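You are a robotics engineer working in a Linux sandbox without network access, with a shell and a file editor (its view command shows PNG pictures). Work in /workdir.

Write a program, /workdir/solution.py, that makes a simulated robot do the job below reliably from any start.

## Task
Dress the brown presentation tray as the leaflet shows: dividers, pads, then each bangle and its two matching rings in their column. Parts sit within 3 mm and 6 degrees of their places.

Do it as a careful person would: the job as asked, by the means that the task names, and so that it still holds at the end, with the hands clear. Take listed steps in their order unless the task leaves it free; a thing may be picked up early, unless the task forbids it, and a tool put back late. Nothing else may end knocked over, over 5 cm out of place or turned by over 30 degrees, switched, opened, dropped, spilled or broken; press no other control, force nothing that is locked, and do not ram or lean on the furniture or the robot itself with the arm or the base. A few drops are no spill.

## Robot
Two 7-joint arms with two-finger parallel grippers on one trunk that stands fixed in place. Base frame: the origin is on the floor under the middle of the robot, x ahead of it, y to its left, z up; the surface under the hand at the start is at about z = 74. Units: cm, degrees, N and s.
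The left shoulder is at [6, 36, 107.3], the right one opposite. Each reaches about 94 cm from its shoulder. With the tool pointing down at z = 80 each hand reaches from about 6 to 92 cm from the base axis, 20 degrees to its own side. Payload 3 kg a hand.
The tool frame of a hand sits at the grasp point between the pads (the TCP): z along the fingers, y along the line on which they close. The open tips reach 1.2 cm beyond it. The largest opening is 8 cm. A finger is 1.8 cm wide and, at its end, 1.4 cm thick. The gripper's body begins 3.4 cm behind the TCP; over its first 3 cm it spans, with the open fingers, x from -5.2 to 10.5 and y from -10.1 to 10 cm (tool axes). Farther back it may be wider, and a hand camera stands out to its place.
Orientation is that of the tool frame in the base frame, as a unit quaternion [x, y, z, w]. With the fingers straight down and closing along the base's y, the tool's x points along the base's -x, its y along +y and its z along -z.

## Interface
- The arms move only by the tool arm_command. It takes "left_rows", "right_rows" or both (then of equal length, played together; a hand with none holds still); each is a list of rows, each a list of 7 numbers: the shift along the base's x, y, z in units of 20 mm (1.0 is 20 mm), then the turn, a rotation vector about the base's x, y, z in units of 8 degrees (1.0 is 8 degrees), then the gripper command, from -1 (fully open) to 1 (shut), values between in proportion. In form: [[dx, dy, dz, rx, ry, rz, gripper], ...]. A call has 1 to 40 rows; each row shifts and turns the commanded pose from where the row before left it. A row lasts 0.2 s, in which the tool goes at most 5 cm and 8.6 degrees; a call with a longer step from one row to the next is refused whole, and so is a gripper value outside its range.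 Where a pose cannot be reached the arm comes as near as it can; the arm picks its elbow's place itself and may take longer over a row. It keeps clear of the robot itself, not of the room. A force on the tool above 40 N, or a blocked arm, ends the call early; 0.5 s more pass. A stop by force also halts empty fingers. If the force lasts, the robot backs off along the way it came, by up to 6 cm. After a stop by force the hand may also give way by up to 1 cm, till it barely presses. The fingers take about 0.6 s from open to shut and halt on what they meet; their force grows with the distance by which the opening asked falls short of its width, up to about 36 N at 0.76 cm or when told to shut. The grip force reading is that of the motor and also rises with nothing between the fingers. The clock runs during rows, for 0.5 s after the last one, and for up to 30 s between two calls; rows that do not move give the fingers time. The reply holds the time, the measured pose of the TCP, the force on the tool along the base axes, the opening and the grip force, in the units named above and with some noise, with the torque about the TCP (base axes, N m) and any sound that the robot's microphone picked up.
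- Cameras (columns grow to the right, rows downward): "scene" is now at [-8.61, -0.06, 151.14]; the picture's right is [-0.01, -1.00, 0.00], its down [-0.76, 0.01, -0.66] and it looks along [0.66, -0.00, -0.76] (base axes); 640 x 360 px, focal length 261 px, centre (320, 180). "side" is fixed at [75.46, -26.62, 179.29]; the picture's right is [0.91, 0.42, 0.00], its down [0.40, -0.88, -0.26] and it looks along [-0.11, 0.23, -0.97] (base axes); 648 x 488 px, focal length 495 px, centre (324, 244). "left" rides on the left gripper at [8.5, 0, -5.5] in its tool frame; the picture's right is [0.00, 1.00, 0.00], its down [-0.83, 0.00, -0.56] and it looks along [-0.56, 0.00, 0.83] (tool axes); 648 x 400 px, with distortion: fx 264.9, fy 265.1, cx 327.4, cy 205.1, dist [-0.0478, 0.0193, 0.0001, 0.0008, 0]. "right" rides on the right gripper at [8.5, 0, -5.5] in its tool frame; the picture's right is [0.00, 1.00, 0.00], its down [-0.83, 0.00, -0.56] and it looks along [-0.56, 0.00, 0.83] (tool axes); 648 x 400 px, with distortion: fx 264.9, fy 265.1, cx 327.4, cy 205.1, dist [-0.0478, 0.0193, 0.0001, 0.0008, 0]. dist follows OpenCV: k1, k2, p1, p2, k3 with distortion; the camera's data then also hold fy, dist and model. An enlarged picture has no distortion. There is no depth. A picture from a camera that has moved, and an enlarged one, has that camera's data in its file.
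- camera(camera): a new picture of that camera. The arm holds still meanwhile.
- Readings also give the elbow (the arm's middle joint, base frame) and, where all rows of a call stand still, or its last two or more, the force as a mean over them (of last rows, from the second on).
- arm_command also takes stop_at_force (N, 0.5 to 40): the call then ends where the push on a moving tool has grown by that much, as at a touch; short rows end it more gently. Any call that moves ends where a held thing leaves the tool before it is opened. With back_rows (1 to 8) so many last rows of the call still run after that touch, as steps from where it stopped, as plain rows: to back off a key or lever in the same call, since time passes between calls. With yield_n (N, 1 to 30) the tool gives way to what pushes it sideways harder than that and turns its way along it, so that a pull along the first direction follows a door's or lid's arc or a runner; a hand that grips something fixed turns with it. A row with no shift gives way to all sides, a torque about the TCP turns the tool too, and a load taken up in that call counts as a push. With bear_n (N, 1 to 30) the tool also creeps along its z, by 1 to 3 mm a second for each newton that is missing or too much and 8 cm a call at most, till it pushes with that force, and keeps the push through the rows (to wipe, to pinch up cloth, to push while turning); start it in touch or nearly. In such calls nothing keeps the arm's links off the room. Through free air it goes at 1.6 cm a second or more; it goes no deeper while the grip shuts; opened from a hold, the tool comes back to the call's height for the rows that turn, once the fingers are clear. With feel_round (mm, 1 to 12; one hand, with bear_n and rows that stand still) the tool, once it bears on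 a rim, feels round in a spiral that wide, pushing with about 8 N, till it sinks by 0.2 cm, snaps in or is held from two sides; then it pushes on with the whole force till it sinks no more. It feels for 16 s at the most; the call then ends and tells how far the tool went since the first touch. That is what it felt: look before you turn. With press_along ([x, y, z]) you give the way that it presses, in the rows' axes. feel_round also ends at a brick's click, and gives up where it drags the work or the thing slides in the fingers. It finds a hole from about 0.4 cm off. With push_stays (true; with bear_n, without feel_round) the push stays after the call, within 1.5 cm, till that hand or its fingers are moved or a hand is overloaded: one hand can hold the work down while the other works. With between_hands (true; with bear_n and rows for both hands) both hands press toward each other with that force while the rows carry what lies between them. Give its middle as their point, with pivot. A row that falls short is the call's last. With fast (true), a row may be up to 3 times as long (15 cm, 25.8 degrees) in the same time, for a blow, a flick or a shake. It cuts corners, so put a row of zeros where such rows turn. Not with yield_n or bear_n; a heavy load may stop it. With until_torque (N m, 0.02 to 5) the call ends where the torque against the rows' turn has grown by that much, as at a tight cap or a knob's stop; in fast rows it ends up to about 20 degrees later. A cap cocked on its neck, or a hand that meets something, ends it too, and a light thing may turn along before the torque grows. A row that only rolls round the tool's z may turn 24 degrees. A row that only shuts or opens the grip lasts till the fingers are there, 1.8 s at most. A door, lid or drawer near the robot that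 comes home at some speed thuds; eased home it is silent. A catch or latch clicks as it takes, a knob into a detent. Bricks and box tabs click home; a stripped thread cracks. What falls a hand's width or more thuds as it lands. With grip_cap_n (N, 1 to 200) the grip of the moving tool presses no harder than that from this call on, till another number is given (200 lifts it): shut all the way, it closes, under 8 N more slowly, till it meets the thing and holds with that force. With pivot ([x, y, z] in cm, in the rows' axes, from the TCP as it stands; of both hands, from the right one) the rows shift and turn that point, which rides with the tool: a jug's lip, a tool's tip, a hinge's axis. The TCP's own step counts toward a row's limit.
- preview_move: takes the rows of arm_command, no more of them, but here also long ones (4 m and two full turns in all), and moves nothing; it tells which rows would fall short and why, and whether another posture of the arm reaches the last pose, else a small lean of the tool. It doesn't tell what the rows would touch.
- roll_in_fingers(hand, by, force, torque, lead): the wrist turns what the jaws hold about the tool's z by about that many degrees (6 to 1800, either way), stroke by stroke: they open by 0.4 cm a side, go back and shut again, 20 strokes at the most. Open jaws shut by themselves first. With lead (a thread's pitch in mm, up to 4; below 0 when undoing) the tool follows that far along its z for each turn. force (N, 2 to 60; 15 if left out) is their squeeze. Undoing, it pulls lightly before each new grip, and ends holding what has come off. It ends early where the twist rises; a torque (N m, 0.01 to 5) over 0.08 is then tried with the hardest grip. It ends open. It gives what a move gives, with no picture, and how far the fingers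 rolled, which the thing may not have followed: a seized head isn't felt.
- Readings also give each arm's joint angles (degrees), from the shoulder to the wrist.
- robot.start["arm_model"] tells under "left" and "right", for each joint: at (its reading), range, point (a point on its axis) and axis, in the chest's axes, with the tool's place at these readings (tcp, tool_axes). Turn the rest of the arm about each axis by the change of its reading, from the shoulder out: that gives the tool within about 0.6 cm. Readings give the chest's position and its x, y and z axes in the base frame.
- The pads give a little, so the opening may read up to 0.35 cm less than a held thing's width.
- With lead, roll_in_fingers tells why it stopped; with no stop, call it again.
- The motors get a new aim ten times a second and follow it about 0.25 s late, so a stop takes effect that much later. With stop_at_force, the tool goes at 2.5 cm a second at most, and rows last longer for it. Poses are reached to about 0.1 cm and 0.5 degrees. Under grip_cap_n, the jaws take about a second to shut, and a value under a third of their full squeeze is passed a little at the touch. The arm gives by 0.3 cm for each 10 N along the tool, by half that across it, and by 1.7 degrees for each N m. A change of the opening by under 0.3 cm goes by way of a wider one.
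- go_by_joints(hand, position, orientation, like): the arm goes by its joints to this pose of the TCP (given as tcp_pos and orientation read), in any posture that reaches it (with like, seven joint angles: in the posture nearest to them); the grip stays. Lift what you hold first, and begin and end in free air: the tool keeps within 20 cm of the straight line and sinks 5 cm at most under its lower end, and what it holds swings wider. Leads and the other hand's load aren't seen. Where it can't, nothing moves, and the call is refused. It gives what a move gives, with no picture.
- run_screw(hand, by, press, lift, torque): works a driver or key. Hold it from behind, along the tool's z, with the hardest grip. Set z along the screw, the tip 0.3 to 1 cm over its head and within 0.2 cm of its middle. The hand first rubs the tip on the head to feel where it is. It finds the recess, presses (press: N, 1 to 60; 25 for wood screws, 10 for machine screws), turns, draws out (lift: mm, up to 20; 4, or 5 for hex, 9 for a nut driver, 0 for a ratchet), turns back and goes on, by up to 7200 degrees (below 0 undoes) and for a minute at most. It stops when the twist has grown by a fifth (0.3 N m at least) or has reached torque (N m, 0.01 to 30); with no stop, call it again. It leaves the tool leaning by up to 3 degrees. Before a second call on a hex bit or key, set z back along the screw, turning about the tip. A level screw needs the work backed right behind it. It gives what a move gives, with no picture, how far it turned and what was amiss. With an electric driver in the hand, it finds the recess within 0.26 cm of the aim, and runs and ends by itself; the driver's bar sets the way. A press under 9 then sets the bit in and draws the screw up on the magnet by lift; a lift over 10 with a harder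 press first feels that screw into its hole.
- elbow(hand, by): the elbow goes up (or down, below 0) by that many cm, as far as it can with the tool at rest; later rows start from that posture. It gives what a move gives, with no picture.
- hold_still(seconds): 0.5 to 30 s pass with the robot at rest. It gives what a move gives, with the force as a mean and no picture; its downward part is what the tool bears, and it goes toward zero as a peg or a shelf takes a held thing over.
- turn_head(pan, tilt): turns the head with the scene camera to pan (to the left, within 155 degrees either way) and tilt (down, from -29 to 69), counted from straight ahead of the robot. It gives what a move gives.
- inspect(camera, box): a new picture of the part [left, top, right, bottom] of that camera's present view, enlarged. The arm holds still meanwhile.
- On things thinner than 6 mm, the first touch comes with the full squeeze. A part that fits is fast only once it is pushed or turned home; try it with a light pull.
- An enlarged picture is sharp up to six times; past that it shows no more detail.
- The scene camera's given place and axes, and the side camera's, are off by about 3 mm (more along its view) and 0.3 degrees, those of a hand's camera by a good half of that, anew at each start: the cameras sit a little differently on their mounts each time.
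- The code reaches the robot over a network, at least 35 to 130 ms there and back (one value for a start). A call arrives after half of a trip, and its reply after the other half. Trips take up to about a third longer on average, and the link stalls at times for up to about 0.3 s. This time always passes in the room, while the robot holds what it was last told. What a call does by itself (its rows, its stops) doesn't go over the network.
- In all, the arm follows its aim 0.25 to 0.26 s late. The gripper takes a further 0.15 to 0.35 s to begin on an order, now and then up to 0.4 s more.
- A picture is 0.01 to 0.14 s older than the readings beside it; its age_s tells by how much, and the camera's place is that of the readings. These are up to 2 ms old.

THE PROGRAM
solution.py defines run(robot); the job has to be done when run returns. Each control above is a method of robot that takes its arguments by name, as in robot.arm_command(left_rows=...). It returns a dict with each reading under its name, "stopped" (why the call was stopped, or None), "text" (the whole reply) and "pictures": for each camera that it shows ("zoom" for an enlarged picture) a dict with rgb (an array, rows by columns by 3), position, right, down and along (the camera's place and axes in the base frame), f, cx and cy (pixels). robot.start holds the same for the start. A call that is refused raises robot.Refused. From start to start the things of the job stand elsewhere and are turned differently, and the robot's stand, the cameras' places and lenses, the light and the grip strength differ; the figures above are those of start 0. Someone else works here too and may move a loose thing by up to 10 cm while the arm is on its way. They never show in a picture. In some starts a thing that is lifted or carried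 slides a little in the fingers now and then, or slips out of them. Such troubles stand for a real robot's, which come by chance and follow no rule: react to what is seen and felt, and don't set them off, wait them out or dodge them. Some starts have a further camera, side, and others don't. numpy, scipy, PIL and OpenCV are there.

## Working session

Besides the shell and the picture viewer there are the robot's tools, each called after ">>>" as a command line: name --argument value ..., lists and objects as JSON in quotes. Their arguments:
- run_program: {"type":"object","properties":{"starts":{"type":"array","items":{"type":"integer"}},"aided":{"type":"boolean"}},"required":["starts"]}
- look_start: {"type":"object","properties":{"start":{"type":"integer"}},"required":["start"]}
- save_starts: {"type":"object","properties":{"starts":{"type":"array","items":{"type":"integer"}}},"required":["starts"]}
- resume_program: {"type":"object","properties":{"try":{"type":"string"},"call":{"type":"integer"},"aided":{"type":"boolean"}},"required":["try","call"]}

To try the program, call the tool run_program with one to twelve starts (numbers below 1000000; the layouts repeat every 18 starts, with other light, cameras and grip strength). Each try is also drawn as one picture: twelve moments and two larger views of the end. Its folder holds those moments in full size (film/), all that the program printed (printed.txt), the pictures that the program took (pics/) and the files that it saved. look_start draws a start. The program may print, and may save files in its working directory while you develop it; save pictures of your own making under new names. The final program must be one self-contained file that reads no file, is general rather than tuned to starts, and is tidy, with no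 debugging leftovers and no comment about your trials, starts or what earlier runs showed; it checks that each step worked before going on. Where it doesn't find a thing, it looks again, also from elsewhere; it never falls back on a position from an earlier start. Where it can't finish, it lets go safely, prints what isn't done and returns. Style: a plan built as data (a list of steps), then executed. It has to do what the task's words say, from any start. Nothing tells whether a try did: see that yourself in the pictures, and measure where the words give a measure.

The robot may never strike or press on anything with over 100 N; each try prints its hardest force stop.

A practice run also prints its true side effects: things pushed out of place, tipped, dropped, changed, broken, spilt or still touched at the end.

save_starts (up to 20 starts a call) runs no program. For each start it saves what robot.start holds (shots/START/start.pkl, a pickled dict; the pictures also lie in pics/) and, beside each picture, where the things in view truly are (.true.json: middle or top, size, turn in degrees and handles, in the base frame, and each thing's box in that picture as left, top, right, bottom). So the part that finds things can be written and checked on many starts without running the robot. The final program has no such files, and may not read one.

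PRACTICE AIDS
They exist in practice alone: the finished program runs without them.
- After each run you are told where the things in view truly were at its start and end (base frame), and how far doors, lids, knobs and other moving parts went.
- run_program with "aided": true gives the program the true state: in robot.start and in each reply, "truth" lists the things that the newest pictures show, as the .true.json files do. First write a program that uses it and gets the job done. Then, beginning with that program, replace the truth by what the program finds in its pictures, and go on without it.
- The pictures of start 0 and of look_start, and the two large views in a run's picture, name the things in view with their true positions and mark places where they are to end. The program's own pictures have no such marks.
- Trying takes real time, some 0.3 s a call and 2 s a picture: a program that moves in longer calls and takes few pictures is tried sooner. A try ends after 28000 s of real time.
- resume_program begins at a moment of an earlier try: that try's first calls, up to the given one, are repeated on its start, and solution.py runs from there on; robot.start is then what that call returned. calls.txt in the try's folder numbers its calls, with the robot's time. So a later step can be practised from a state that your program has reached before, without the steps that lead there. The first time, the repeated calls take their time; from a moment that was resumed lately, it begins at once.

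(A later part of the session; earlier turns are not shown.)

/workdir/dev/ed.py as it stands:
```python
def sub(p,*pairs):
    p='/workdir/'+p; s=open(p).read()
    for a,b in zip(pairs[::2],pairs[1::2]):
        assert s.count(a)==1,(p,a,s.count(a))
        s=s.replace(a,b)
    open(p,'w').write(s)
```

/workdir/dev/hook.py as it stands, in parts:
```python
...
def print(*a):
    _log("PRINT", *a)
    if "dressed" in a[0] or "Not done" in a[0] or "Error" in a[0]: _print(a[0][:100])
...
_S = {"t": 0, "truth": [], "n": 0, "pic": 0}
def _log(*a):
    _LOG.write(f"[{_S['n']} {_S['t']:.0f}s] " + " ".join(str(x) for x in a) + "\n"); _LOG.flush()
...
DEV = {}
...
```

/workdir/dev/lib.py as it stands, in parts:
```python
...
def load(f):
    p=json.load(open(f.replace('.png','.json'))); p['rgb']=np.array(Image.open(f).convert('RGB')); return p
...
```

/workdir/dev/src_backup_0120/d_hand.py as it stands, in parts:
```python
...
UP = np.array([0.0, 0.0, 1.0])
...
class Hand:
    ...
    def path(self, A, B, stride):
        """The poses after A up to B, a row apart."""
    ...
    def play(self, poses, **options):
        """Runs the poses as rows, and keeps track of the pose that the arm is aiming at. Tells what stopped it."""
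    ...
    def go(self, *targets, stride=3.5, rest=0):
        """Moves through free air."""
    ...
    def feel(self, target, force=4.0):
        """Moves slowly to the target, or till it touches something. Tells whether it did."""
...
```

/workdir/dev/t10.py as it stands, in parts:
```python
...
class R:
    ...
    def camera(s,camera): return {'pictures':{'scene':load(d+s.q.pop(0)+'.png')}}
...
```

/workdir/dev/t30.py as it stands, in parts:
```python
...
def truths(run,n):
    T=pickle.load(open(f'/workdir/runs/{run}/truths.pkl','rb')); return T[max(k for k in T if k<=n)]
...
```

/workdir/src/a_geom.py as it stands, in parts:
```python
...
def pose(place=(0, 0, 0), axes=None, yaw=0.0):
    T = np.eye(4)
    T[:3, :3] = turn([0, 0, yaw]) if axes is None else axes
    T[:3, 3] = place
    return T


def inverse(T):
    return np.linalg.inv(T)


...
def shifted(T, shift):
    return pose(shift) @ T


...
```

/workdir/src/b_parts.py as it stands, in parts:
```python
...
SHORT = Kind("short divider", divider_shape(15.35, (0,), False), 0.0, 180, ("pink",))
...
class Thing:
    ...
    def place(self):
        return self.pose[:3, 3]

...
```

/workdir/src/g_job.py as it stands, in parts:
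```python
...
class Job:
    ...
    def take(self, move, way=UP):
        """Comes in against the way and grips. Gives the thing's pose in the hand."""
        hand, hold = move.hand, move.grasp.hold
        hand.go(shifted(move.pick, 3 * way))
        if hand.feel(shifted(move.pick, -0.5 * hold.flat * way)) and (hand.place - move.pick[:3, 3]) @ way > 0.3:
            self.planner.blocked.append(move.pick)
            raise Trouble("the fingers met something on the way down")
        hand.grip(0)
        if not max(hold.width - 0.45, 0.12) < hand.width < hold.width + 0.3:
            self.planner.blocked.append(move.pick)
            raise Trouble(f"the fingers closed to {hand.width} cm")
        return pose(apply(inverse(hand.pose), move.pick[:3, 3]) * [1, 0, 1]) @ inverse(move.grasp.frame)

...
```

```bash
cd /workdir && cat src/e_bench.py; cat dev/hook.py; cat dev/build.sh dev/lg.sh
```

```text
# ------------------------------------------------------------------ what is known about the bench

WORK_AREA = ((-34, 28), (-48, 54))      # where things are looked for, in the tray's axes
HAND_ROOM = (47, 60)                    # to either side of the tray: where hands prefer to stay, and have to


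class Bench:
    def __init__(self, robot, plan):
        self.robot, self.plan = robot, plan
        self.white, self.mount = white_of(robot.start["pictures"]["scene"]), np.zeros(6)
        self.tray = self.mat = self.leaflet = self.overview = None
        self.floor = TABLE_Z + MAT_THICKNESS + FLOOR
        self.loose, self.placed, self.holders = [], {}, []
        self.mirages = []               # sightings that a closer look didn't bear out

    def things(self, but=None):
        everything = [self.tray, self.mat, self.leaflet, *self.holders, *self.placed.values(), *self.loose]
        return [thing for thing in everything if thing and thing is not but]

    def blockers(self, but=None):
        return [thing for thing in self.things(but) if thing.kind not in (MAT, RACK, STAND)]

    @property
    def table(self):
        return self.floor - FLOOR - MAT_THICKNESS

    def places(self, kind, xs, ys, step, lift=0.0):
        """A grid in the tray's axes, at the heights at which a thing rests on the table, the mat, the tray or a pad."""
        points = apply(self.tray.pose, grid(span(*xs, step), span(*ys, step), [-FLOOR / 2]))
        lift += kind.rest + FLOOR * self.tray.holds(points)
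        for pad in self.placed.values():
            if pad.kind in PADS:
                lift += PAD_HEIGHT * pad.holds(points + UP, 0.2)
            if pad.kind is BANGLE_PAD and kind is RING:
                lift += (pad.kind.shape.high[2] - PAD_HEIGHT) * pad.holds(points + 2 * UP)
        points[:, 2] = self.table + MAT_THICKNESS / 2
        on_mat = self.mat.holds(points) if self.mat else 0.5
        points[:, 2] = self.table + MAT_THICKNESS * on_mat + lift
        return points

    def places_near(self, kind, point, radius, step, lift=0.0):
        x, y, _ = apply(inverse(self.tray.pose), point)
        return self.places(kind, (x - radius, x + radius), (y - radius, y + radius), step, lift)

    def resting_place(self, kind, point):
        return self.places_near(kind, point, 0, 1)[0]

    def is_in_tray(self, thing):
        return (np.abs(apply(inverse(self.tray.pose), thing.place)) < TRAY.shape.high + [1, 1, 3]).all()

    def likelihood(self, seen, but=None):
        """A sighting's quality, less something if it hangs in the air, or stands in a way that it seldom would."""
        points = seen.points
        gap = min(cKDTree(self.points_near(seen.place, but)).query(points)[0].min(), points[:, 2].min() - self.table)
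        leaning = 10 < tilt_of(seen.pose) < 75
        return seen.quality - 0.15 * max(gap - 0.5, 0) - leaning * (0.1 if seen.kind in DIVIDERS else 0.04)

    # The scene camera.

    def zoom(self, points):
        return self.overview.enlarged(self.robot, points)

    def find_tray(self):
        """The tray's pose as the head sees it, turning if need be."""
        turns = [turn([0, 0, angle]) for angle in range(-45, 46, 3)]
        for head in (None, (0, 50), (25, 45), (-25, 45)):
            if head:
                self.robot.turn_head(pan=head[0], tilt=head[1])
            self.overview = View(self.robot.camera(camera="scene")["pictures"]["scene"], self.mount, self.white)
            places = grid(span(35, 95, 0.6), span(-35, 35, 0.6), [self.floor])
            if self.leaflet:
                places = places[~self.leaflet.hides(places, self.overview.eye)]
            for rough in search(TRAY.shape, [self.overview], turns, places, 0.6, best=3, apart=4):
                view = self.zoom(apply(rough, TRAY.shape.corners * [1.8, 1.5, 1]))
                near = rough[:3, 3] + grid(span(-3, 3, 0.2), span(-3, 3, 0.2), [0])
                close = [turn([0, 0, yaw_of(rough) + angle]) for angle in range(-4, 5, 2)]
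                for T in search(TRAY.shape, [view], close, near, 0.2):
                    fit = refine(TRAY.shape, T, [view], (0.4, 0.4, 0.02, 0.05, 0.05, 1.5))
                    if fit.quality > 0.45:
                        return fit.pose
        raise Trouble("the tray isn't to be seen")

    def find_furniture(self):
        """The tray, the mat and the leaflet, which the hands have to keep clear of."""
        self.tray = Thing(TRAY, self.find_tray())
        view = self.overview

        def best(kind, turns, xs, doubt):
            places = apply(self.tray.pose, grid(span(*xs, 0.5), span(-16, 16, 0.5), [-FLOOR - MAT_THICKNESS]))
            for T in search(kind.shape, [view], [self.tray.pose[:3, :3] @ axes for axes in turns], places, 0.5):
                fit = refine(kind.shape, T, [view], doubt)
                return Thing(kind, fit.pose) if fit.quality > CREDIBLE else None

        self.mat = best(MAT, [np.eye(3)], (-8, 6), (0.5, 0.5, 0.05, 0.05, 0.05, 0.5))
        leans = [turn([0, 0, yaw]) @ turn([0, lean, 0]) for yaw in range(-12, 13, 3) for lean in range(17, 36, 3)]
        self.leaflet = best(LEAFLET, leans, (9, 32), (0.7, 0.5, 0.05, 0.3, 2, 2))

    def correct(self, tray):
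        """Moves the scene camera, and what it has found, so that the tray that it saw is where the hands saw it."""
        shift = pose(self.tray.place - tray[:3, 3])
        self.overview.pose = shift @ self.overview.pose
        self.mount = difference(self.overview.given, self.overview.pose)
        for thing in self.things(self.tray):
            thing.pose = shift @ thing.pose
        self.floor = self.tray.place[2]

    def move_tray(self, T):
        """What is in the tray goes along."""
        motion = T @ inverse(self.tray.pose)
        for thing in self.placed.values():
            thing.pose = motion @ thing.pose
        self.tray.pose = T

    def follow_tray(self, views):
        """Measures the tray anew, since it slides on the mat. Tells whether the views show it."""
        level = pose([*self.tray.place[:2], self.floor], yaw=yaw_of(self.tray.pose))
        shape, blockers = TRAY.shape, self.blockers(self.tray)
        dividers = [thing for thing in self.placed.values() if thing.kind in DIVIDERS]
        if len(dividers) == 3:
            shape, blockers = DIVIDED_TRAY, [thing for thing in blockers if thing not in dividers]
        best, score = None, 0.53
        for wider in (1, 3, 6):
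            fit = refine(shape, level, views, (0.25 * wider, 0.25 * wider, 0.1, 0.1, 0.1, 0.6 * wider), blockers)
            if fit.quality > score + 0.02 and fit.seen > 0.15:
                best, score = fit, fit.quality
            if score > 0.7:
                break
        if best:
            self.move_tray(best.pose)
        return bool(best)

    def tray_view(self, hand):
        """An enlarged picture of the tray and what is over it, made to agree with the last measure of the tray."""
        view = self.zoom(apply(self.tray.pose, grid((-9, 11), (-15, 15), (0, 14))))
        for box in BODY + finger(hand.width, -1) + finger(hand.width, 1):
            view.cover(apply(hand.pose, corners_of([box], 0.1)))
        fit = refine(TRAY.shape, self.tray.pose, [view], (0.2, 0.2, 0.02, 0.05, 0.05, 0.3), self.blockers(self.tray))
        if fit.quality > CREDIBLE:
            view.pose = self.tray.pose @ inverse(fit.pose) @ view.pose
        return view

    def survey(self, kinds, look, near, any_way=False):
        """Goes over the work area, from near on, till no thing of these kinds is missing.

        look gives a picture of some points, or None.
        """
        found = []
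        xs, ys = (np.linspace(*limits, count + 1) for limits, count in zip(WORK_AREA, (2, 3)))
        tiles = list(itertools.product(zip(xs, xs[1:]), zip(ys, ys[1:])))
        tiles.sort(key=lambda tile: np.linalg.norm(apply(self.tray.pose, [*np.mean(tile, 1), 0]) - near))
        for x, y in tiles:
            wanted = [kind for kind in kinds if any(self.missing(kind, colour) > 0 for colour in kind.colours)]
            view = wanted and look(apply(self.tray.pose, grid(x + np.array([-5, 8]), y + np.array([-9, 9]), [-1.5])))
            for kind in wanted if view else ():
                step = 0.25 if kind is RING else 0.4
                standing = kind is RING and not self.holders
                places = self.places(kind, x, y, step, STAND.rest - kind.rest if standing else 0.5 * any_way)
                found += spot(kind, view, places, step, self.blockers(), 9 if kind is RING else 5, any_way, 0.25 + any_way)
            self.take_in([thing for thing in found if thing.quality > 0.55])
        self.take_in([thing for thing in found if not any(clash(thing, mirage) for mirage in self.mirages)])

    def take_in(self, found):
        """Keeps the best sightings that are still wanted and leave room for each other."""
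        for thing in sorted(found, key=self.likelihood, reverse=True):
            if self.missing(thing.kind, thing.colour) > 0 and not any(clash(thing, other) for other in self.loose):
                thing.pose[2, 3] = max(thing.place[2], self.resting_place(thing.kind, thing.place)[2])
                self.loose.append(thing)

    def matching(self, kind, colour):
        return [thing for thing in self.loose if thing.kind is kind and thing.colour == colour]

    def missing(self, kind, colour):
        wanted = [step for step in self.plan if step.kind is kind and step.colour == colour and step.name not in self.placed]
        return len(wanted) - len(self.matching(kind, colour))

    # Room for a hand.

    def points_near(self, point, but=None, radius=19.0):
        points = np.vstack([thing.points for thing in self.things(but)])
        distance = np.linalg.norm(points[:, :2] - point[:2], axis=1)
        return points[(distance < 9) | ((distance < radius) & (points[:, 2] > point[2] + 0.5))]

    def crowding(self, H, opening, points):
        """How far a hand at H comes into the room that it should leave to the things and the table."""
        boxes = finger(opening, -1) + finger(opening, 1) + BODY
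        margins = np.array([0.2] * 6 + [0.8, 1.5, 1.0, 1.5])
        low, high = np.array([box.low for box in boxes]), np.array([box.high for box in boxes])
        corners = apply(H, np.where(grid(*[[0, 1]] * 3)[:, None], high, low))
        gaps = corners[..., 2].min(0) - self.table
        local = apply(inverse(H), points[points[:, 2] > (self.table + gaps - margins).min()]).T.astype(np.float32, order="C")
        for k, (middle, half) in enumerate(np.stack([high + low, high - low], 1).astype(np.float32)[..., None] / 2):
            gaps[k] = (np.abs(local - middle) - half).max(0).min(initial=gaps[k])
        aside = np.abs(apply(inverse(self.tray.pose), corners)[..., 1]).max()
        return np.maximum(margins - gaps, 0).sum() + 0.02 * max(aside - HAND_ROOM[0], 0) + max(aside - HAND_ROOM[1], 0)


# ---------------- DEV HOOK (not part of the final program)
import time as _time, traceback as _tb, pickle as _pk
_LOG = open("log.txt", "w")
_print = print
def print(*a):
    _log("PRINT", *a)
    if "dressed" in a[0] or "Not done" in a[0] or "Error" in a[0]: _print(a[0][:100])
np.set_printoptions(precision=2, suppress=True, linewidth=200)
_S = {"t": 0, "truth": [], "n": 0, "pic": 0}
def _log(*a):
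    _LOG.write(f"[{_S['n']} {_S['t']:.0f}s] " + " ".join(str(x) for x in a) + "\n"); _LOG.flush()
def _p(T):
    return f"{T[:3,3]} yaw {yaw_of(T):.1f} tilt {tilt_of(T):.1f}"
def _true(kind, T):
    mid = apply(T, (kind.shape.low + kind.shape.high) / 2 * [1, 1, 1])
    c = [t for t in _S["truth"] if t["name"].endswith(kind.name)]
    if not c: return ""
    t = min(c, key=lambda t: np.linalg.norm(np.array(t["centre"]) - mid))
    return f"est-true {mid - np.array(t['centre'])}" + (f" TILT {t['tilt']} z {t['centre'][2]}" if t.get("tilt", 0) > 3 else "")
def _true_off(st):
    d = [t for t in _S["truth"] if "divider" in t["name"] and abs(t["centre"][2] - 76.75) < 0.12]
    L, Sh = [t for t in d if "long" in t["name"]], sorted([t for t in d if "short" in t["name"]], key=lambda t: t["centre"][1])
    if not L or len(Sh) < 2: return ""
    a, b = np.array(Sh[0]["centre"]), np.array(Sh[1]["centre"])
    T = pose([L[0]["centre"][0], (a[1] + b[1]) / 2, 75.5], yaw=np.mean([wrapped(t.get("yaw", 0), 90) for t in d]))
    mid = apply(T @ st.goal, (st.kind.shape.low + st.kind.shape.high) / 2)
    c = [np.array(t["centre"]) - mid for t in _S["truth"] if t["name"].endswith(st.kind.name)]
    return f"TRUE {min(c, key=np.linalg.norm)}" if c else ""
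class _Robot:
    def __init__(s, r): s._r = r; s.start = r.start; s.Refused = r.Refused
    def __getattr__(s, k):
        f = getattr(s._r, k)
        def call(**kw):
            _S["n"] += 1
            r = f(**kw)
            _S["t"] = r.get("time_s", _S["t"])
            if r.get("truth"):
                _S["truth"] = r["truth"] if isinstance(r["truth"], list) else r["truth"].get("things", [])
                if k == "camera": _S.setdefault("truths", {})[_S["n"]] = _S["truth"]
            if r.get("stopped") and "as much as was asked" not in r["stopped"] and "sank and bears" not in r["stopped"]: _log("STOP", r["stopped"][:260])
            if "feel_round" in kw: _log("feel:", [l[-32:] for l in r["text"].split("\n") if "first touch" in l], "sank" in (r["stopped"] or ""))
            if k == "preview_move" and "fall short" in r["text"]: _log("preview", r["text"][:200])
            snd = [l for l in r.get("text", "").split("\n") if "sound" in l.lower() or "heard" in l.lower()]
            if snd: _log("SOUND", snd)
            return r
        return call
def _wrap(cls, name, after):
    f = getattr(cls, name)
    def g(self, *a, **k):
        r = f(self, *a, **k); after(self, r, *a, **k); return r
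    setattr(cls, name, g)
_refine = refine
def refine(shape, *a, **k):
    f = _refine(shape, *a, **k); _S.setdefault("fits", []).append(f); del _S["fits"][:-6]; return f
def _q(n): return [round(f.quality, 2) for f in _S["fits"][-n:]]
_calibrate = calibrate
def calibrate(*a):
    r = _calibrate(*a); _log("calib", _p(r[0].pose), f"q {r[0].quality:.2f}", r[1]); return r
_wrap(Bench, "find_furniture", lambda s, r: _log("tray", _p(s.tray.pose), "mat", s.mat and _p(s.mat.pose), "leaflet", s.leaflet and _p(s.leaflet.pose)))
_wrap(Job, "find_tray_again", lambda s, r: _log("AGAIN moved", r, _p(s.bench.tray.pose), _q(1)))
_wrap(Bench, "survey", lambda s, r, *a, **k: _log("survey", len(s.loose), "; ".join(f"{t.colour[0]}{t.kind.name[0]} {t.place[0]:.0f},{t.place[1]:.0f} {t.quality:.2f}" for t in s.loose if t.kind in a[0])))
_wrap(Job, "choose", lambda s, r, t, g: _log("  choose", r[0].hand.side, f"cost {r[0].cost:.1f}/{r[0].grasp.cost:.1f} pick", _p(r[0].pick), "put", _p(r[0].put), "" if r[1] else "RELAY", "FLAT" * r[0].grasp.hold.flat))
_wrap(Job, "sight", lambda s, r, t, v: _log("  sight", f"{_p(t.pose)} q {t.quality:.2f} " + _true(t.kind, t.pose)))
_tri = triangulate
def triangulate(t, v, b):
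    f = _tri(t, v, b); _log("  tri", len(v), _p(t.pose), "->", _p(f.pose), f"q {f.quality:.2f}", _true(t.kind, f.pose)); return f
_wrap(Job, "locate", lambda s, r, t, v: _log("  near", r, _p(t.pose), _q(2), _true(t.kind, t.pose)))
_wrap(Job, "measure_hold", lambda s, r, t, m, h, v, **k: _log("  held", difference(h, r), "w", m.hand.width, _q(2), _true(t.kind, t.pose)))
_wrap(Job, "hand_over", lambda s, r, t, m, h, g: _log("  handed", _p(t.pose), _q(2), _true(t.kind, t.pose)))
_wrap(Job, "set_down", lambda s, r, t, m, H: _log("  aside", _p(t.pose)))
_wrap(Job, "draw", lambda s, r, t, m: _log("  draw", m.hand.side, f"cost {m.cost:.1f}", _p(m.pick), m.put[:3, 3]))
_wrap(Bench, "follow_tray", lambda s, r, v: _log("    tray", r, _p(s.tray.pose), _q(2), round(_S["fits"][-1].seen, 2)))
_wrap(Hand, "feel", lambda s, r, T, *a: _log("    feel", r, "off", s.place - T[:3, 3], "f", s.force))
_wrap(Job, "press_home", lambda s, r, m, T, *a: _log("  pressed", r, "off", m.hand.place - T[:3, 3], difference(T, m.hand.pose)[3:]))
_wrap(Job, "in_place", lambda s, r, st, t, h: _log("  in_place", st.name, r, difference(s.bench.tray.pose @ st.goal, nearest_copy(t.kind, t.pose, s.bench.tray.pose @ st.goal)), f"q {t.quality:.2f}", _true_off(st)))
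def _sits(s, r, st, t, v, sl):
    if _S.get("review"): _log("  review", st.name, r, len(v), _q(2), round(_S["fits"][-2].seen, 2), difference(s.bench.tray.pose @ st.goal, t.pose), _true_off(st))
_wrap(Job, "sits_right", _sits)
_rev = Job.review
def _review(self):
    _S["review"] = True; _log("REVIEW"); _pk.dump(_dump(self), open(f"state_{_S['n']}.pkl", "wb"))
    try: _rev(self)
    except Exception: _log(_tb.format_exc()[-900:]); raise
    finally: _S["review"] = False
Job.review = _review
_wrap(Bench, "find_tray", lambda s, r: _log("head tray", _p(r), _q(1)))
_raise = Hand.raise_elbow
def _raise_elbow(s):
    n, e = _S["n"], s.elbow; _raise(s)
    if _S["n"] > n: _log("    elbow", s.side, e, s.elbow)
Hand.raise_elbow = _raise_elbow
def _took(s, r, m, way=None):
    _log("  took w", m.hand.width, "err", difference(m.pick, m.hand.pose)[:3], "f", m.hand.force)
    rng = _S.setdefault("rng", np.random.default_rng(int(abs(m.hand.robot.start["left_contact_force"][0]) * 1000 + m.hand.white[0] * 1e5 + 1e6) + DEV.get("seed", 0)))
    drops = DEV.get("drop", lambda *a: 0)
    if way is None and rng.random() < drops(_S["step"], _S["tries"], _S.setdefault("variant", rng.random())):
        _S["drop"] = int(rng.integers(*DEV.get("rows", (1, 9))))
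_wrap(Job, "take", _took)
_take0 = Job.take
def _take1(s, m, *a):
    ang = DEV.get("swivel", lambda *a: 0)(_S["step"], _S["tries"], _S.get("variant", 0.5)) if m.grasp.hold.swivels and not a else 0
    _S["tipping"] = "ring pad" in _S["step"] and not m.grasp.hold.aside and _S["tries"] == 0 and "rng" in _S and _S["rng"].random() < DEV.get("tip", 0)
    if _S["tipping"]: ang = -26 if m.grasp.hold.swivels else -14
    if ang:
        C = m.pick @ inverse(m.grasp.frame) @ m.grasp.hold.contact
        m = m._replace(pick=C @ pose(axes=turn([0, ang, 0])) @ inverse(C) @ m.pick); _log("FORCED SWIVEL", ang)
    return _take0(s, m, *a)
Job.take = _take1
_put0 = Job.put
def _put1(s, t, m, h, g):
    rng = _S["rng"]
    if _S.pop("tipping", False):
        spots = s.planner.free_spots(t); P = spots[min(rng.integers(4), len(spots) - 1)][:3, 3]
        yaw = m.hand.bearing(P) - m.hand.sign * rng.uniform(75, 130)
        H = pose(P + 12 * UP, yaw=yaw); s.travel(m.hand, H)
        L = pose(P + 6.2 * UP, turn([0, 0, yaw]) @ turn([0, 76 if t.kind is RING_PAD else 82, 0]))
        m.hand.go(shifted(L, 6 * UP), L); m.hand.grip(8); m.hand.go(shifted(L, 5 * L[:3, 2]), shifted(L, 5 * L[:3, 2] + 8 * UP), H); m.hand.grip(0)
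        _log("FORCED TIP", P); raise Trouble("forced drop")
    if t.kind is RING and _S["tries"] == 0 and rng.random() < DEV.get("strip", lambda v: 0)(_S["variant"]):
        st = [x for x in s.bench.plan if x.kind is RING_PAD][rng.integers(3)]
        P = apply(s.bench.tray.pose @ st.goal, [rng.choice([-1, 1]) * rng.uniform(1.9, 2.4), rng.uniform(-2.4, 2.4), 4.9])
        H = shifted(m.put, P - (m.put @ h)[:3, 3]); s.travel(m.hand, H); m.hand.grip(3.6); m.hand.opening = 0; m.hand.width = 0.0
        _log("FORCED DROP strip", P); raise Trouble("forced drop")
    return _put0(s, t, m, h, g)
Job.put = _put1
_ease = Job.ease_off
def _ease_off(hand, target):
    if DEV.get("miss") and "bangle" in _S["step"] and _S["tries"] == 0:
        a = _S["rng"].random() * 6.3; target = shifted(target, DEV["miss"] * np.array([np.cos(a), np.sin(a), 0])); _log("FORCED MISS")
    _ease(hand, target)
Job.ease_off = staticmethod(_ease_off)
_play = Hand.play
def _play2(s, poses, **o):
    k = _S.pop("drop", None)
    if k is None: return _play(s, poses, **o)
    poses = poses[:k + 3]; k = min(k, len(poses) - 1); rows = s.rows([s.aim] + poses)
    for row in rows[k:]: row[6] = max(1 - 2 * (s.width + 0.8) / 8, -1)
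    s.read(s.robot.arm_command(**{s.side + "_rows": rows})); s.aim = s.pose; _play(s, [s.aim] * 2)
    _log("FORCED DROP row", k, poses[k][:3, 3]); s.width = 0.0
    return "forced drop"
Hand.play = _play2
_KINDS = {k.name: k for k in (*DIVIDERS, *PADS, *BANDS, TRAY, MAT, LEAFLET, RACK, STAND)}
def _enc(v):
    if isinstance(v, Thing): return ("THING", v.kind.name, v.pose, v.colour, v.quality)
    if isinstance(v, list): return [_enc(x) for x in v]
    if isinstance(v, dict): return {k: _enc(x) for k, x in v.items() if k not in ("robot", "overview", "plan")}
    return v
def _dec(v):
    if isinstance(v, tuple) and len(v) and isinstance(v[0], str) and v[0] == "THING": return Thing(_KINDS[v[1]], *v[2:])
    if isinstance(v, list): return [_dec(x) for x in v]
    if isinstance(v, dict): return {k: _dec(x) for k, x in v.items()}
    return v
def _dump(job): return {"bench": _enc(vars(job.bench)), "hands": [_enc(vars(h)) for h in job.hands], "n": _S["n"]}
def _resume(code):
    import base64
    st = _pk.loads(base64.b64decode(code)); _S["n"] = st["n"]
    init = Job.__init__
    def _init(self, robot, plan):
        dummy = {"rgb": np.full((40, 40, 3), 128, np.uint8)}
        robot.start = dict(robot.start, pictures={"left": dummy, "right": dummy, "scene": dummy})
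        init(self, robot, plan)
        vars(self.bench).update(_dec(st["bench"]))
        for h, v in zip(self.hands, st["hands"]): vars(h).update(_dec(v))
        self.bench.overview = View(robot.camera(camera="scene")["pictures"]["scene"], self.bench.mount, self.bench.white)
    Job.__init__ = _init; Job.prepare = lambda self: None
_att = Job.attempt
def _attempt(self, step):
    _log("STEP", step.name, f"cpu {_time.process_time():.0f}")
    _S["tries"] = _S.get("tries", 0) + 1 if _S.get("step") == step.name else 0; _S["step"] = step.name
    if DEV.get("stop", lambda *a: 0)(step.name, _S.get("variant", 0.5), _S["t"]): raise KeyboardInterrupt("dev stop")
    _pk.dump(_dump(self), open(f"state_{_S['n']}.pkl", "wb"))
    try: return _att(self, step)
    except Exception as e:
        _log("TROUBLE", e, "" if isinstance(e, Trouble) else _tb.format_exc()[-900:]); _S["troubles"] = _S.get("troubles", 0) + 1
        if _S["troubles"] >= DEV.get("troubles", 99): raise KeyboardInterrupt("dev stop")
        raise
Job.attempt = _attempt
DEV = {}
#EXTRA
_run = run
def run(robot):
    try: _run(_Robot(robot))
    except (Exception, KeyboardInterrupt):
        _log(_tb.format_exc()); print(_tb.format_exc()[-60:])
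    _pk.dump(_S.get("truths", {}), open("truths.pkl", "wb"))
    _log("END cpu", _time.process_time())
#!/bin/bash
# build.sh [dev ["extra python"]]
cd /workdir
cat src/[a-y]_*.py > solution.py
if [ "$1" = dev ]; then python - "$2" <<'PY'
import sys
open('/workdir/solution.py','a').write(open('/workdir/dev/hook.py').read().replace('#EXTRA',sys.argv[1]))
PY
fi
python -m py_compile solution.py && wc -l solution.py
#!/bin/bash
# lg.sh RUNDIR [grep pattern] ; env FROM, TO = call numbers
awk -v a=${FROM:-0} -v b=${TO:-99999} '/^\[[0-9]+ /{n=substr($1,2)+0; if(n>=a&&n<=b)print}' /workdir/runs/$1/log.txt | grep -E "${2:-.}" | sed 's/  */ /g; s/\[ /[/g; s/ \]/]/g; s/\([][ -]\)0\./\1./g' | cut -c1-${W:-200}
```

```bash
cd /workdir && ls runs | tail -12; FROM=60 TO=135 W=260 dev/lg.sh 021_start127; sed -n 60,125p runs/021_start127/calls.txt | cut -c1-200
```

```text
020_start122
020_start123
020_start124
020_start125
021_start121
021_start123
021_start126
021_start127
021_start128
021_start129
021_start130
021_start131
[61 118s] tray True [77.66 4.95 75.4] yaw .2 tilt .1 [.37, .82] .86
[67 145s] tray True [77.69 4.98 75.43] yaw .2 tilt .0 [.82, .82] .82
[67 145s] tri 3 [80.89 -4.64 77.18] yaw 98.2 tilt 87.4 -> [80.88 -4.64 77.22] yaw 98.3 tilt 87.5 q .74 est-true [.03 -.04 -.03] TILT 90 z 77.2
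[67 145s] sight [80.88 -4.64 77.22] yaw 98.3 tilt 87.5 q .73 est-true [.03 -.04 -.03] TILT 90 z 77.2
[68 145s] choose right cost 2.9/2.0 pick [79.56 -14.6 79.82] yaw 90.1 tilt 8.4 put [39.76 8.01 96.07] yaw -.0 tilt 45.0 FLAT
[71 166s] tray True [77.69 4.96 75.41] yaw .2 tilt .1 [.7, .87] .8
[71 166s] sight [80.86 -4.64 77.22] yaw 98.2 tilt 87.7 q .70 est-true [.01 -.05 -.03] TILT 90 z 77.2
[73 170s] tray True [77.69 4.96 75.41] yaw .2 tilt .1 [.87, .85] .8
[73 170s] near True [80.87 -4.63 77.21] yaw 98.3 tilt 88.4 [.71, .75] est-true [.02 -.03 -.03] TILT 90 z 77.2
[75 175s] feel False off [-.06 .05 .05] f [. . -.2]
[76 176s] took w 2.39 err [.11 .07 -.44] f [-.6 .1 -.3]
[84 198s] feel False off [.03 .01 -.08] f [-.3 .8 -.5]
[85 200s] took w .25 err [-.05 -.1 -.03] f [.3 .3 -.8]
[85 200s] handed [49.95 7.69 94.73] yaw -179.5 tilt 43.8 [.81, .7] est-true [-.05 -.15 .03] TILT 44 z 95.6
[93 221s] feel True off [-.08 .17 6.19] f [-.8 -.8 -.2]
[96 225s] TROUBLE the left arm fell short 
[96 225s] PRINT long divider: the left arm fell short
[96 225s] STEP long divider cpu 88
[97 225s] preview left hand would fall short: row 4, 5 (row 4: joint 1 at its end (1 is at the shoulder); short by 10.9 cm and 1.0 degrees; another posture of the arm reaches the last pose)
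[98 225s] preview left hand would fall short: row 4, 5 (row 4: joint 1 at its end (1 is at the shoulder); short by 2.2 cm and .0 degrees; another posture of the arm reaches the last pose)
[99 225s] choose left cost 2.4/1.6 pick [63.86 -4.01 80.98] yaw -92.2 tilt 16.9 put [77.69 5.08 77.49] yaw -89.8 tilt 16.1 
[101 226s] elbow left [38.64 37.19 110.81] [38.64 37.19 110.81]
[104 261s] elbow left [38.33 37.83 113.09] [37.64 37.08 116.06]
[105 265s] STOP stopped in row 13 (left hand): the arm was blocked (forearm on something outside); the commanded pose is now the measured one
[105 265s] TROUBLE stopped in row 13 (left hand): the arm was blocked (forearm on something outside) 
[105 265s] PRINT long divider: stopped in row 13 (left hand): the arm was blocked (forearm on something outside)
[105 265s] STEP long divider cpu 119
[106 267s] STOP stopped (left hand): the arm was blocked; the commanded pose is now the measured one
[106 267s] elbow left [19.01 61.92 122.59] [18.84 62.01 122.4]
[107 268s] STOP stopped in row 2 (left hand): the arm was blocked; the commanded pose is now the measured one
[107 268s] TROUBLE stopped in row 2 (left hand): the arm was blocked 
[107 268s] PRINT long divider: stopped in row 2 (left hand): the arm was blocked
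[107 268s] STEP long divider cpu 120
[108 271s] elbow left [18.63 61.96 123.12] [6.94 41.27 139.34]
[110 275s] elbow left [-7.38 49.21 134.04] [-7.46 39.97 136.71]
[111 275s] choose right cost 2.9/2.0 pick [63.94 -6.62 76.87] yaw 79.5 tilt 2.8 put [56.74 -12.6 75.31] yaw 90.2 tilt .0 RELAY FLAT
[114 279s] sight [63.18 -3.8 75.6] yaw -98.5 tilt 89.5 q .67 est-true [. -.04 -.09] TILT 93 z 75.7
[116 284s] near True [63.21 -3.84 75.58] yaw -98.2 tilt 89.9 [.72, .81] est-true [.04 -.07 -.12] TILT 93 z 75.7
[118 289s] feel False off [.06 -.05 .04] f [1.4 -.2 .2]
[119 290s] took w 2.39 err [-.07 -.07 -.46] f [-.5 .1 .2]
[122 297s] STOP stopped in row 10 (right hand): the force on the tool passed its limit at 40 N (the readings are from after the stop); the commanded pose is now the measured one
[122 297s] feel True off [-.12 . 1.11] f [-.3 -.2 1.4]
[122 297s] aside [55.38 -10.13 73.97] yaw 90.3 tilt 90.0
[126 301s] choose right cost 4.2/2.0 pick [56.68 -20.34 75.22] yaw 90.3 tilt .0 put [60.21 8.01 96.07] yaw 180.0 tilt 45.0 FLAT
[128 303s] elbow right [28.9 -36.57 130.55] [27.01 -31.46 132.07]
[130 307s] sight [55.46 -10.06 74.06] yaw 90.3 tilt 89.6 q .76 est-true [.11 -.05 -.03] TILT 90 z 74.1
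[132 311s] near True [55.44 -10.07 74.08] yaw 90.4 tilt 89.9 [.76, .78] est-true [.09 -.06 -.02] TILT 90 z 74.1
[134 316s] feel True off [.02 -.03 .39] f [1.1 .3 .]
[135 317s] took w 2.36 err [-.03 -.03 -.07] f [. -.7 1.7]
60 118.5 s arm_command
61 118.6 s camera
62 140.2 s preview_move
63 141.8 s arm_command
64 141.9 s camera
65 142.1 s preview_move
66 144.7 s arm_command
67 144.8 s camera
68 162.9 s preview_move
69 163.0 s preview_move
70 165.6 s arm_command
71 165.7 s camera
72 169.8 s arm_command
73 169.9 s camera
74 171.2 s arm_command
75 175.0 s arm_command
76 176.2 s arm_command
77 181.5 s arm_command
78 185.3 s arm_command
79 185.4 s camera
80 191.8 s arm_command
81 194.0 s arm_command
82 194.1 s camera
83 195.1 s arm_command
84 198.5 s arm_command
85 200.1 s arm_command
86 201.3 s arm_command
87 203.8 s arm_command
88 206.8 s arm_command
89 211.2 s arm_command
90 212.8 s arm_command
91 214.5 s arm_command
92 216.6 s arm_command
93 220.6 s arm_command
94 222.1 s arm_command
95 223.5 s arm_command
96 225.1 s arm_command
97 225.3 s preview_move
98 225.4 s preview_move
99 225.5 s preview_move
100 225.6 s preview_move
101 226.5 s elbow
102 230.2 s arm_command
103 230.3 s camera
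104 261.3 s elbow
105 265.1 s arm_command
106 266.7 s elbow
107 268.3 s arm_command
108 271.4 s elbow
109 273.4 s arm_command
110 274.7 s elbow
111 274.8 s preview_move
112 274.9 s preview_move
113 279.0 s arm_command
114 279.1 s camera
115 284.1 s arm_command
116 284.2 s camera
117 285.2 s arm_command
118 289.0 s arm_command
119 290.2 s arm_command
120 291.4 s arm_command
121 294.4 s arm_command
122 297.0 s arm_command
123 298.2 s arm_command
124 299.7 s arm_command
125 301.3 s arm_command
```

```bash
cd /workdir && python - <<'E'
import pickle,glob
s=pickle.load(open(sorted(glob.glob('shots/*/start.pkl'))[0],'rb'))
for side in ('left','right'):
    m=s['arm_model'][side]
    print(side, s[side+'_joint angles'])
    if isinstance(m,dict):
        for k,v in m.items():
            if isinstance(v,list) and isinstance(v[0],dict):
                for j in v: print('  ',j)
            else: print(k,v)
E
ls runs/021_start127; grep -c . runs/021_start127/calls.txt; grep -h "handed\|elbow" runs/0{19,20,21}_*/log.txt | grep -c handed
```

```text
left [13.9, 12.8, 5.0, 99.8, -1.2, 67.5, 19.2]
at [13.86, 12.76, 5.03, 99.75, -1.2, 67.54, 19.22]
range [[-164.0, 164.0], [-99.0, 99.0], [-164.0, 164.0], [6.0, 174.0], [-164.0, 164.0], [-33.0, 179.0], [-209.0, 119.0]]
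point [[6.0, 36.0, 0.0], [6.0, 36.0, 0.0], [12.78, 34.33, 30.82], [20.39, 31.7, 29.0], [56.92, 19.14, 21.95], [56.92, 19.14, 21.95], [65.23, 16.24, 11.25]]
axis [[0.0, 0.0, -1.0], [0.2396, 0.9709, 0.0], [-0.2145, 0.0529, -0.9753], [0.3218, 0.9466, -0.0194], [-0.8725, 0.3044, 0.3821], [0.3294, 0.9442, 0.0], [0.0001, -0.0001, 1.0]]
slides [False, False, False, False, False, False, False]
tcp [65.23, 16.24, 1.25]
tool_axes [[-1.0, 0.0002, 0.0001], [0.0002, 1.0, 0.0001], [-0.0001, 0.0001, -1.0]]
right [9.2, -15.4, 7.4, 147.6, 2.7, 47.7, 14.5]
at [9.16, -15.43, 7.41, 147.6, 2.66, 47.73, 14.53]
range [[-164.0, 164.0], [-99.0, 99.0], [-164.0, 164.0], [6.0, 174.0], [-164.0, 164.0], [-33.0, 179.0], [-209.0, 119.0]]
point [[6.0, -36.0, 0.0], [6.0, -36.0, 0.0], [-2.3, -37.34, 30.46], [5.32, -35.03, 32.64], [38.1, -26.15, 12.91], [38.1, -26.15, 12.91], [46.62, -23.94, 2.21]]
axis [[0.0, 0.0, 1.0], [-0.1592, 0.9872, 0.0], [-0.2626, -0.0424, 0.964], [-0.2807, 0.9592, -0.0343], [0.7164, 0.1856, -0.6726], [-0.2507, 0.9681, 0.0], [0.0001, 0.0001, -1.0]]
slides [False, False, False, False, False, False, False]
tcp [46.62, -23.94, -7.79]
tool_axes [[-1.0, 0.0002, -0.0001], [0.0002, 1.0, 0.0001], [0.0001, 0.0001, -1.0]]
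calls.txt
film
film.png
log.txt
pics
printed.txt
solution.py
state_105.pkl
state_107.pkl
state_139.pkl
state_185.pkl
state_199.pkl
state_243.pkl
state_259.pkl
state_40.pkl
state_57.pkl
state_96.pkl
truths.pkl
289
8
```

```bash
cd /workdir && cp -r src dev/src_backup_0330 && python - <<'E'
import sys; sys.path.insert(0,'dev')
from ed import sub
sub('src/g_job.py', 'if not max(hold.width - 0.45, 0.12) < hand.width < hold.width + 0.3:', 'if not max(hold.width - 0.45, 0.12) < hand.width < hold.width + 0.15:')
sub('dev/hook.py', '''            _S["t"] = r.get("time_s", _S["t"])
''', '''            _S["t"] = r.get("time_s", _S["t"])
            if "left_joint angles" in r: _S.setdefault("joints", []).append((_S["n"], k, r["left_joint angles"], r["right_joint angles"], r["left_tcp_pos"], r["right_tcp_pos"]))
''', '''    _pk.dump(_S.get("truths", {}), open("truths.pkl", "wb"))
''', '''    _pk.dump(_S.get("truths", {}), open("truths.pkl", "wb")); _pk.dump(_S.get("joints", []), open("joints.pkl", "wb"))
''')
E
grep -h "took w" runs/0{16,17,18,19,20,21}_*/log.txt | awk '{print $5}' | sort -n | uniq -c | awk '{printf "%s:%s ", $2, $1}'; echo; cat dev/t30.py; python - <<'E'
import pickle
t=pickle.load(open('/workdir/runs/021_start127/truths.pkl','rb'))
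k=sorted(t)[30]
print([x for x in t[k] if 'divider' in x['name']])
E
```

```text
0.21:3 0.22:14 0.23:16 0.24:31 0.25:27 0.26:26 0.27:15 0.28:5 0.29:1 0.3:2 0.49:1 0.51:1 0.52:1 1.32:1 1.39:2 1.4:4 1.41:7 1.42:19 1.43:15 1.44:15 1.45:9 1.46:7 1.47:4 1.48:1 1.49:1 2.2:1 2.21:1 2.22:2 2.23:1 2.24:3 2.25:4 2.26:7 2.27:13 2.28:11 2.29:20 2.3:14 2.31:17 2.32:14 2.33:6 2.34:7 2.35:2 2.36:1 2.37:3 2.39:2 2.41:1 2.42:2 4.65:3 4.67:5 4.68:10 4.69:13 4.7:9 4.71:13 4.72:8 4.73:14 4.74:4 4.75:1 6.39:2 6.4:2 6.41:5 6.42:7 6.43:8 6.44:3 6.45:6 6.46:7 6.47:7 6.48:3 6.49:6 6.5:1 6.51:1 6.99:1 7.0:1 7.03:1 
from t15 import *
def truths(run,n):
    T=pickle.load(open(f'/workdir/runs/{run}/truths.pkl','rb')); return T[max(k for k in T if k<=n)]
if __name__=='__main__':
  for run in ('015_start14','015_start1','015_start11'):
    j=job_at(run,60); tr=truth(int(run[9:]))
    for t in j.bench.loose:
        c=[np.array(x['centre']) for x in tr if x['name'].endswith(t.kind.name)]
        e=min((t.place-x for x in c),key=np.linalg.norm)
        if t.kind is RING and t.colour!='green': print(e,end=' ')
    print()
  ims=[]
  for run,n,c in (('015_start14',389,(66.6,-15.2,77.4)),('015_start1',385,(71.8,-3.3,76.9))):
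    j=full_job(run,n); b=j.bench; v=view_at(run,n,j); th=min(b.matching(RING,'red'),key=lambda t:t.quality); print(th.place,th.quality,[t for t in truths(run,n) if 'red resin ring' in t['name'] and abs(t['centre'][0]-c[0])<1])
    bl=b.blockers(th)
    heaped=np.vstack([b.places_near(th.place,12,.3,.4+l) for l in (.5,2,3.5)]); heaped=heaped[np.linalg.norm(heaped[:,:2]-c[:2],axis=1)<3]
    for turns in turns_of(RING,True):
      for s,T in search(RING.shape,v,turns,heaped,.3,bl,2,1.17):
        f=refine_at_rest(RING.shape,T,[v],(.6,.6,.8,8,8,4),bl); t=Thing(RING,f.pose)
        print(round(s,2),f.pose[:3,3],round(tilt_of(f.pose)),round(f.quality,2),round(f.seen,2),[o.kind.name for o in bl if clash(t,o)],colour_of(t,v,bl)); ims.append(crop(v,[(RING.shape,f.pose)],c,30,5))
  sheet(ims,cols=4)
[{'name': 'long divider', 'centre': [50.0, 7.2, 95.2], 'size': [22.9, 0.3, 2.5], 'yaw': 180.0, 'tilt': 43, 'foot_top_z': [94.2, 96.2]}, {'name': 'short divider', 'centre': [80.7, -22.5, 76.5], 'size': [15.4, 0.3, 2.5], 'yaw': -90.0, 'tilt': 0, 'foot_top_z': [75.3, 77.8]}, {'name': 'short divider', 'centre': [83.9, -22.5, 76.5], 'size': [15.4, 0.3, 2.5], 'yaw': -90.0, 'tilt': 0, 'foot_top_z': [75.3, 77.8]}]
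```

```bash
cd /workdir && cat > dev/x_insert.py <<'E'
def _wiggle(hand, T, force, size=0.25):
    poses, length = [], 15.0
    for t in np.linspace(0, 1, 41)[1:]:
        swell = size * min(1, 4 * t, 4 * (1 - t))
        a, b, c = swell * np.sin(2 * np.pi * t * np.array([3, 2, 2.5]))
        poses.append(T @ pose([0.5 * c, (a + b) / 2, 0], yaw=np.degrees((a - b) / length)) @ inverse(T) @ hand.aim)
    hand.play(poses, bear_n=force, press_along=[0, 0, -1])
def _sweep(hand, T, force, size=0.25):
    poses = []
    for t in np.linspace(0, 1, 25)[1:]:
        swell = size * min(1, 3 * t, 6 * (1 - t))
        a, c = swell * np.sin(2 * np.pi * t * np.array([2, 3]))
        poses.append(T @ pose([0.4 * c, a, 0]) @ inverse(T) @ hand.aim)
    hand.play(poses, bear_n=force, press_along=[0, 0, -1])
_ph = Job.press_home
def _press(s, move, target, gap, reaches):
    X = _S.get("x")
    if not X: return _ph(s, move, target, gap, reaches)
    hand, rng = move.hand, _S["rng"]
    T = X["thing_goal"]
    err = np.array([rng.normal(0, .05), rng.normal(0, .07), rng.normal(0, .45)])
    target = T @ pose([err[0], err[1], 0], yaw=err[2]) @ inverse(T) @ target
    hand.go(shifted(target, UP * 2.3), rest=1)
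    t0 = _S["t"]
    hand.feel(shifted(target, -0.4 * UP), 5)
    zs = [hand.place[2] - target[2, 3]]
    if zs[0] < gap: _log("X direct", err); return True
    m = "ABCD"[X.setdefault("k", int(rng.integers(4))) % 4]; X["k"] += 1
    for reach in (2, 2, 3):
        if hand.place[2] > target[2, 3] + gap:
            if m == "A": hand.play([hand.aim] * 2, bear_n=8, feel_round=reach, press_along=[0, 0, -1])
            if m == "B": hand.play([hand.aim] * 2, bear_n=4, feel_round=reach, press_along=[0, 0, -1])
            if m == "C": _wiggle(hand, T, 3)
            if m == "D": _sweep(hand, T, 3)
            zs.append(hand.place[2] - target[2, 3])
    hand.robot.camera(camera="scene")
    d = [(t["name"][0], t["centre"][2], t["tilt"]) for t in _S["truth"] if "divider" in t["name"] and np.hypot(*(np.array(t["centre"])[:2] - T[:2, 3])) < 6]
    ok = hand.place[2] < target[2, 3] + gap
    _log("X", m, ok, len(zs) - 1, f"{_S['t'] - t0:.0f}s", "err", err, "z", np.array(zs), "f", hand.force, hand.moment, d)
    return ok
Job.press_home = _press
_put2 = Job.put
def _put3(s, t, m, h, g):
    n = DEV["reps"].get(_S["step"], 0)
    X = _S["x"] = {}
    for i in range(n):
        X["thing_goal"] = s.bench.tray.pose @ g
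        _put2(s, t, m, h, g)
        h = inverse(m.hand.pose) @ t.pose
        m.hand.go(shifted(m.hand.aim, 3 * UP), stride=0.5)
        if t.kind is SHORT:
            L = [x for x in _S["truth"] if "long" in x["name"]]
            if L and L[0]["centre"][2] > 76.95: _log("X HOIST", L); raise KeyboardInterrupt("dev stop")
    _S["x"] = None
    return _put2(s, t, m, h, g)
Job.put = _put3
DEV["reps"] = {"long divider": 6, "left short divider": 14, "right short divider": 14}
DEV["stop"] = lambda name, v, t: "pad" in name or t > 1100
DEV["troubles"] = 2
E
dev/build.sh dev "$(cat dev/x_insert.py)"
```

```text
2067 solution.py
```

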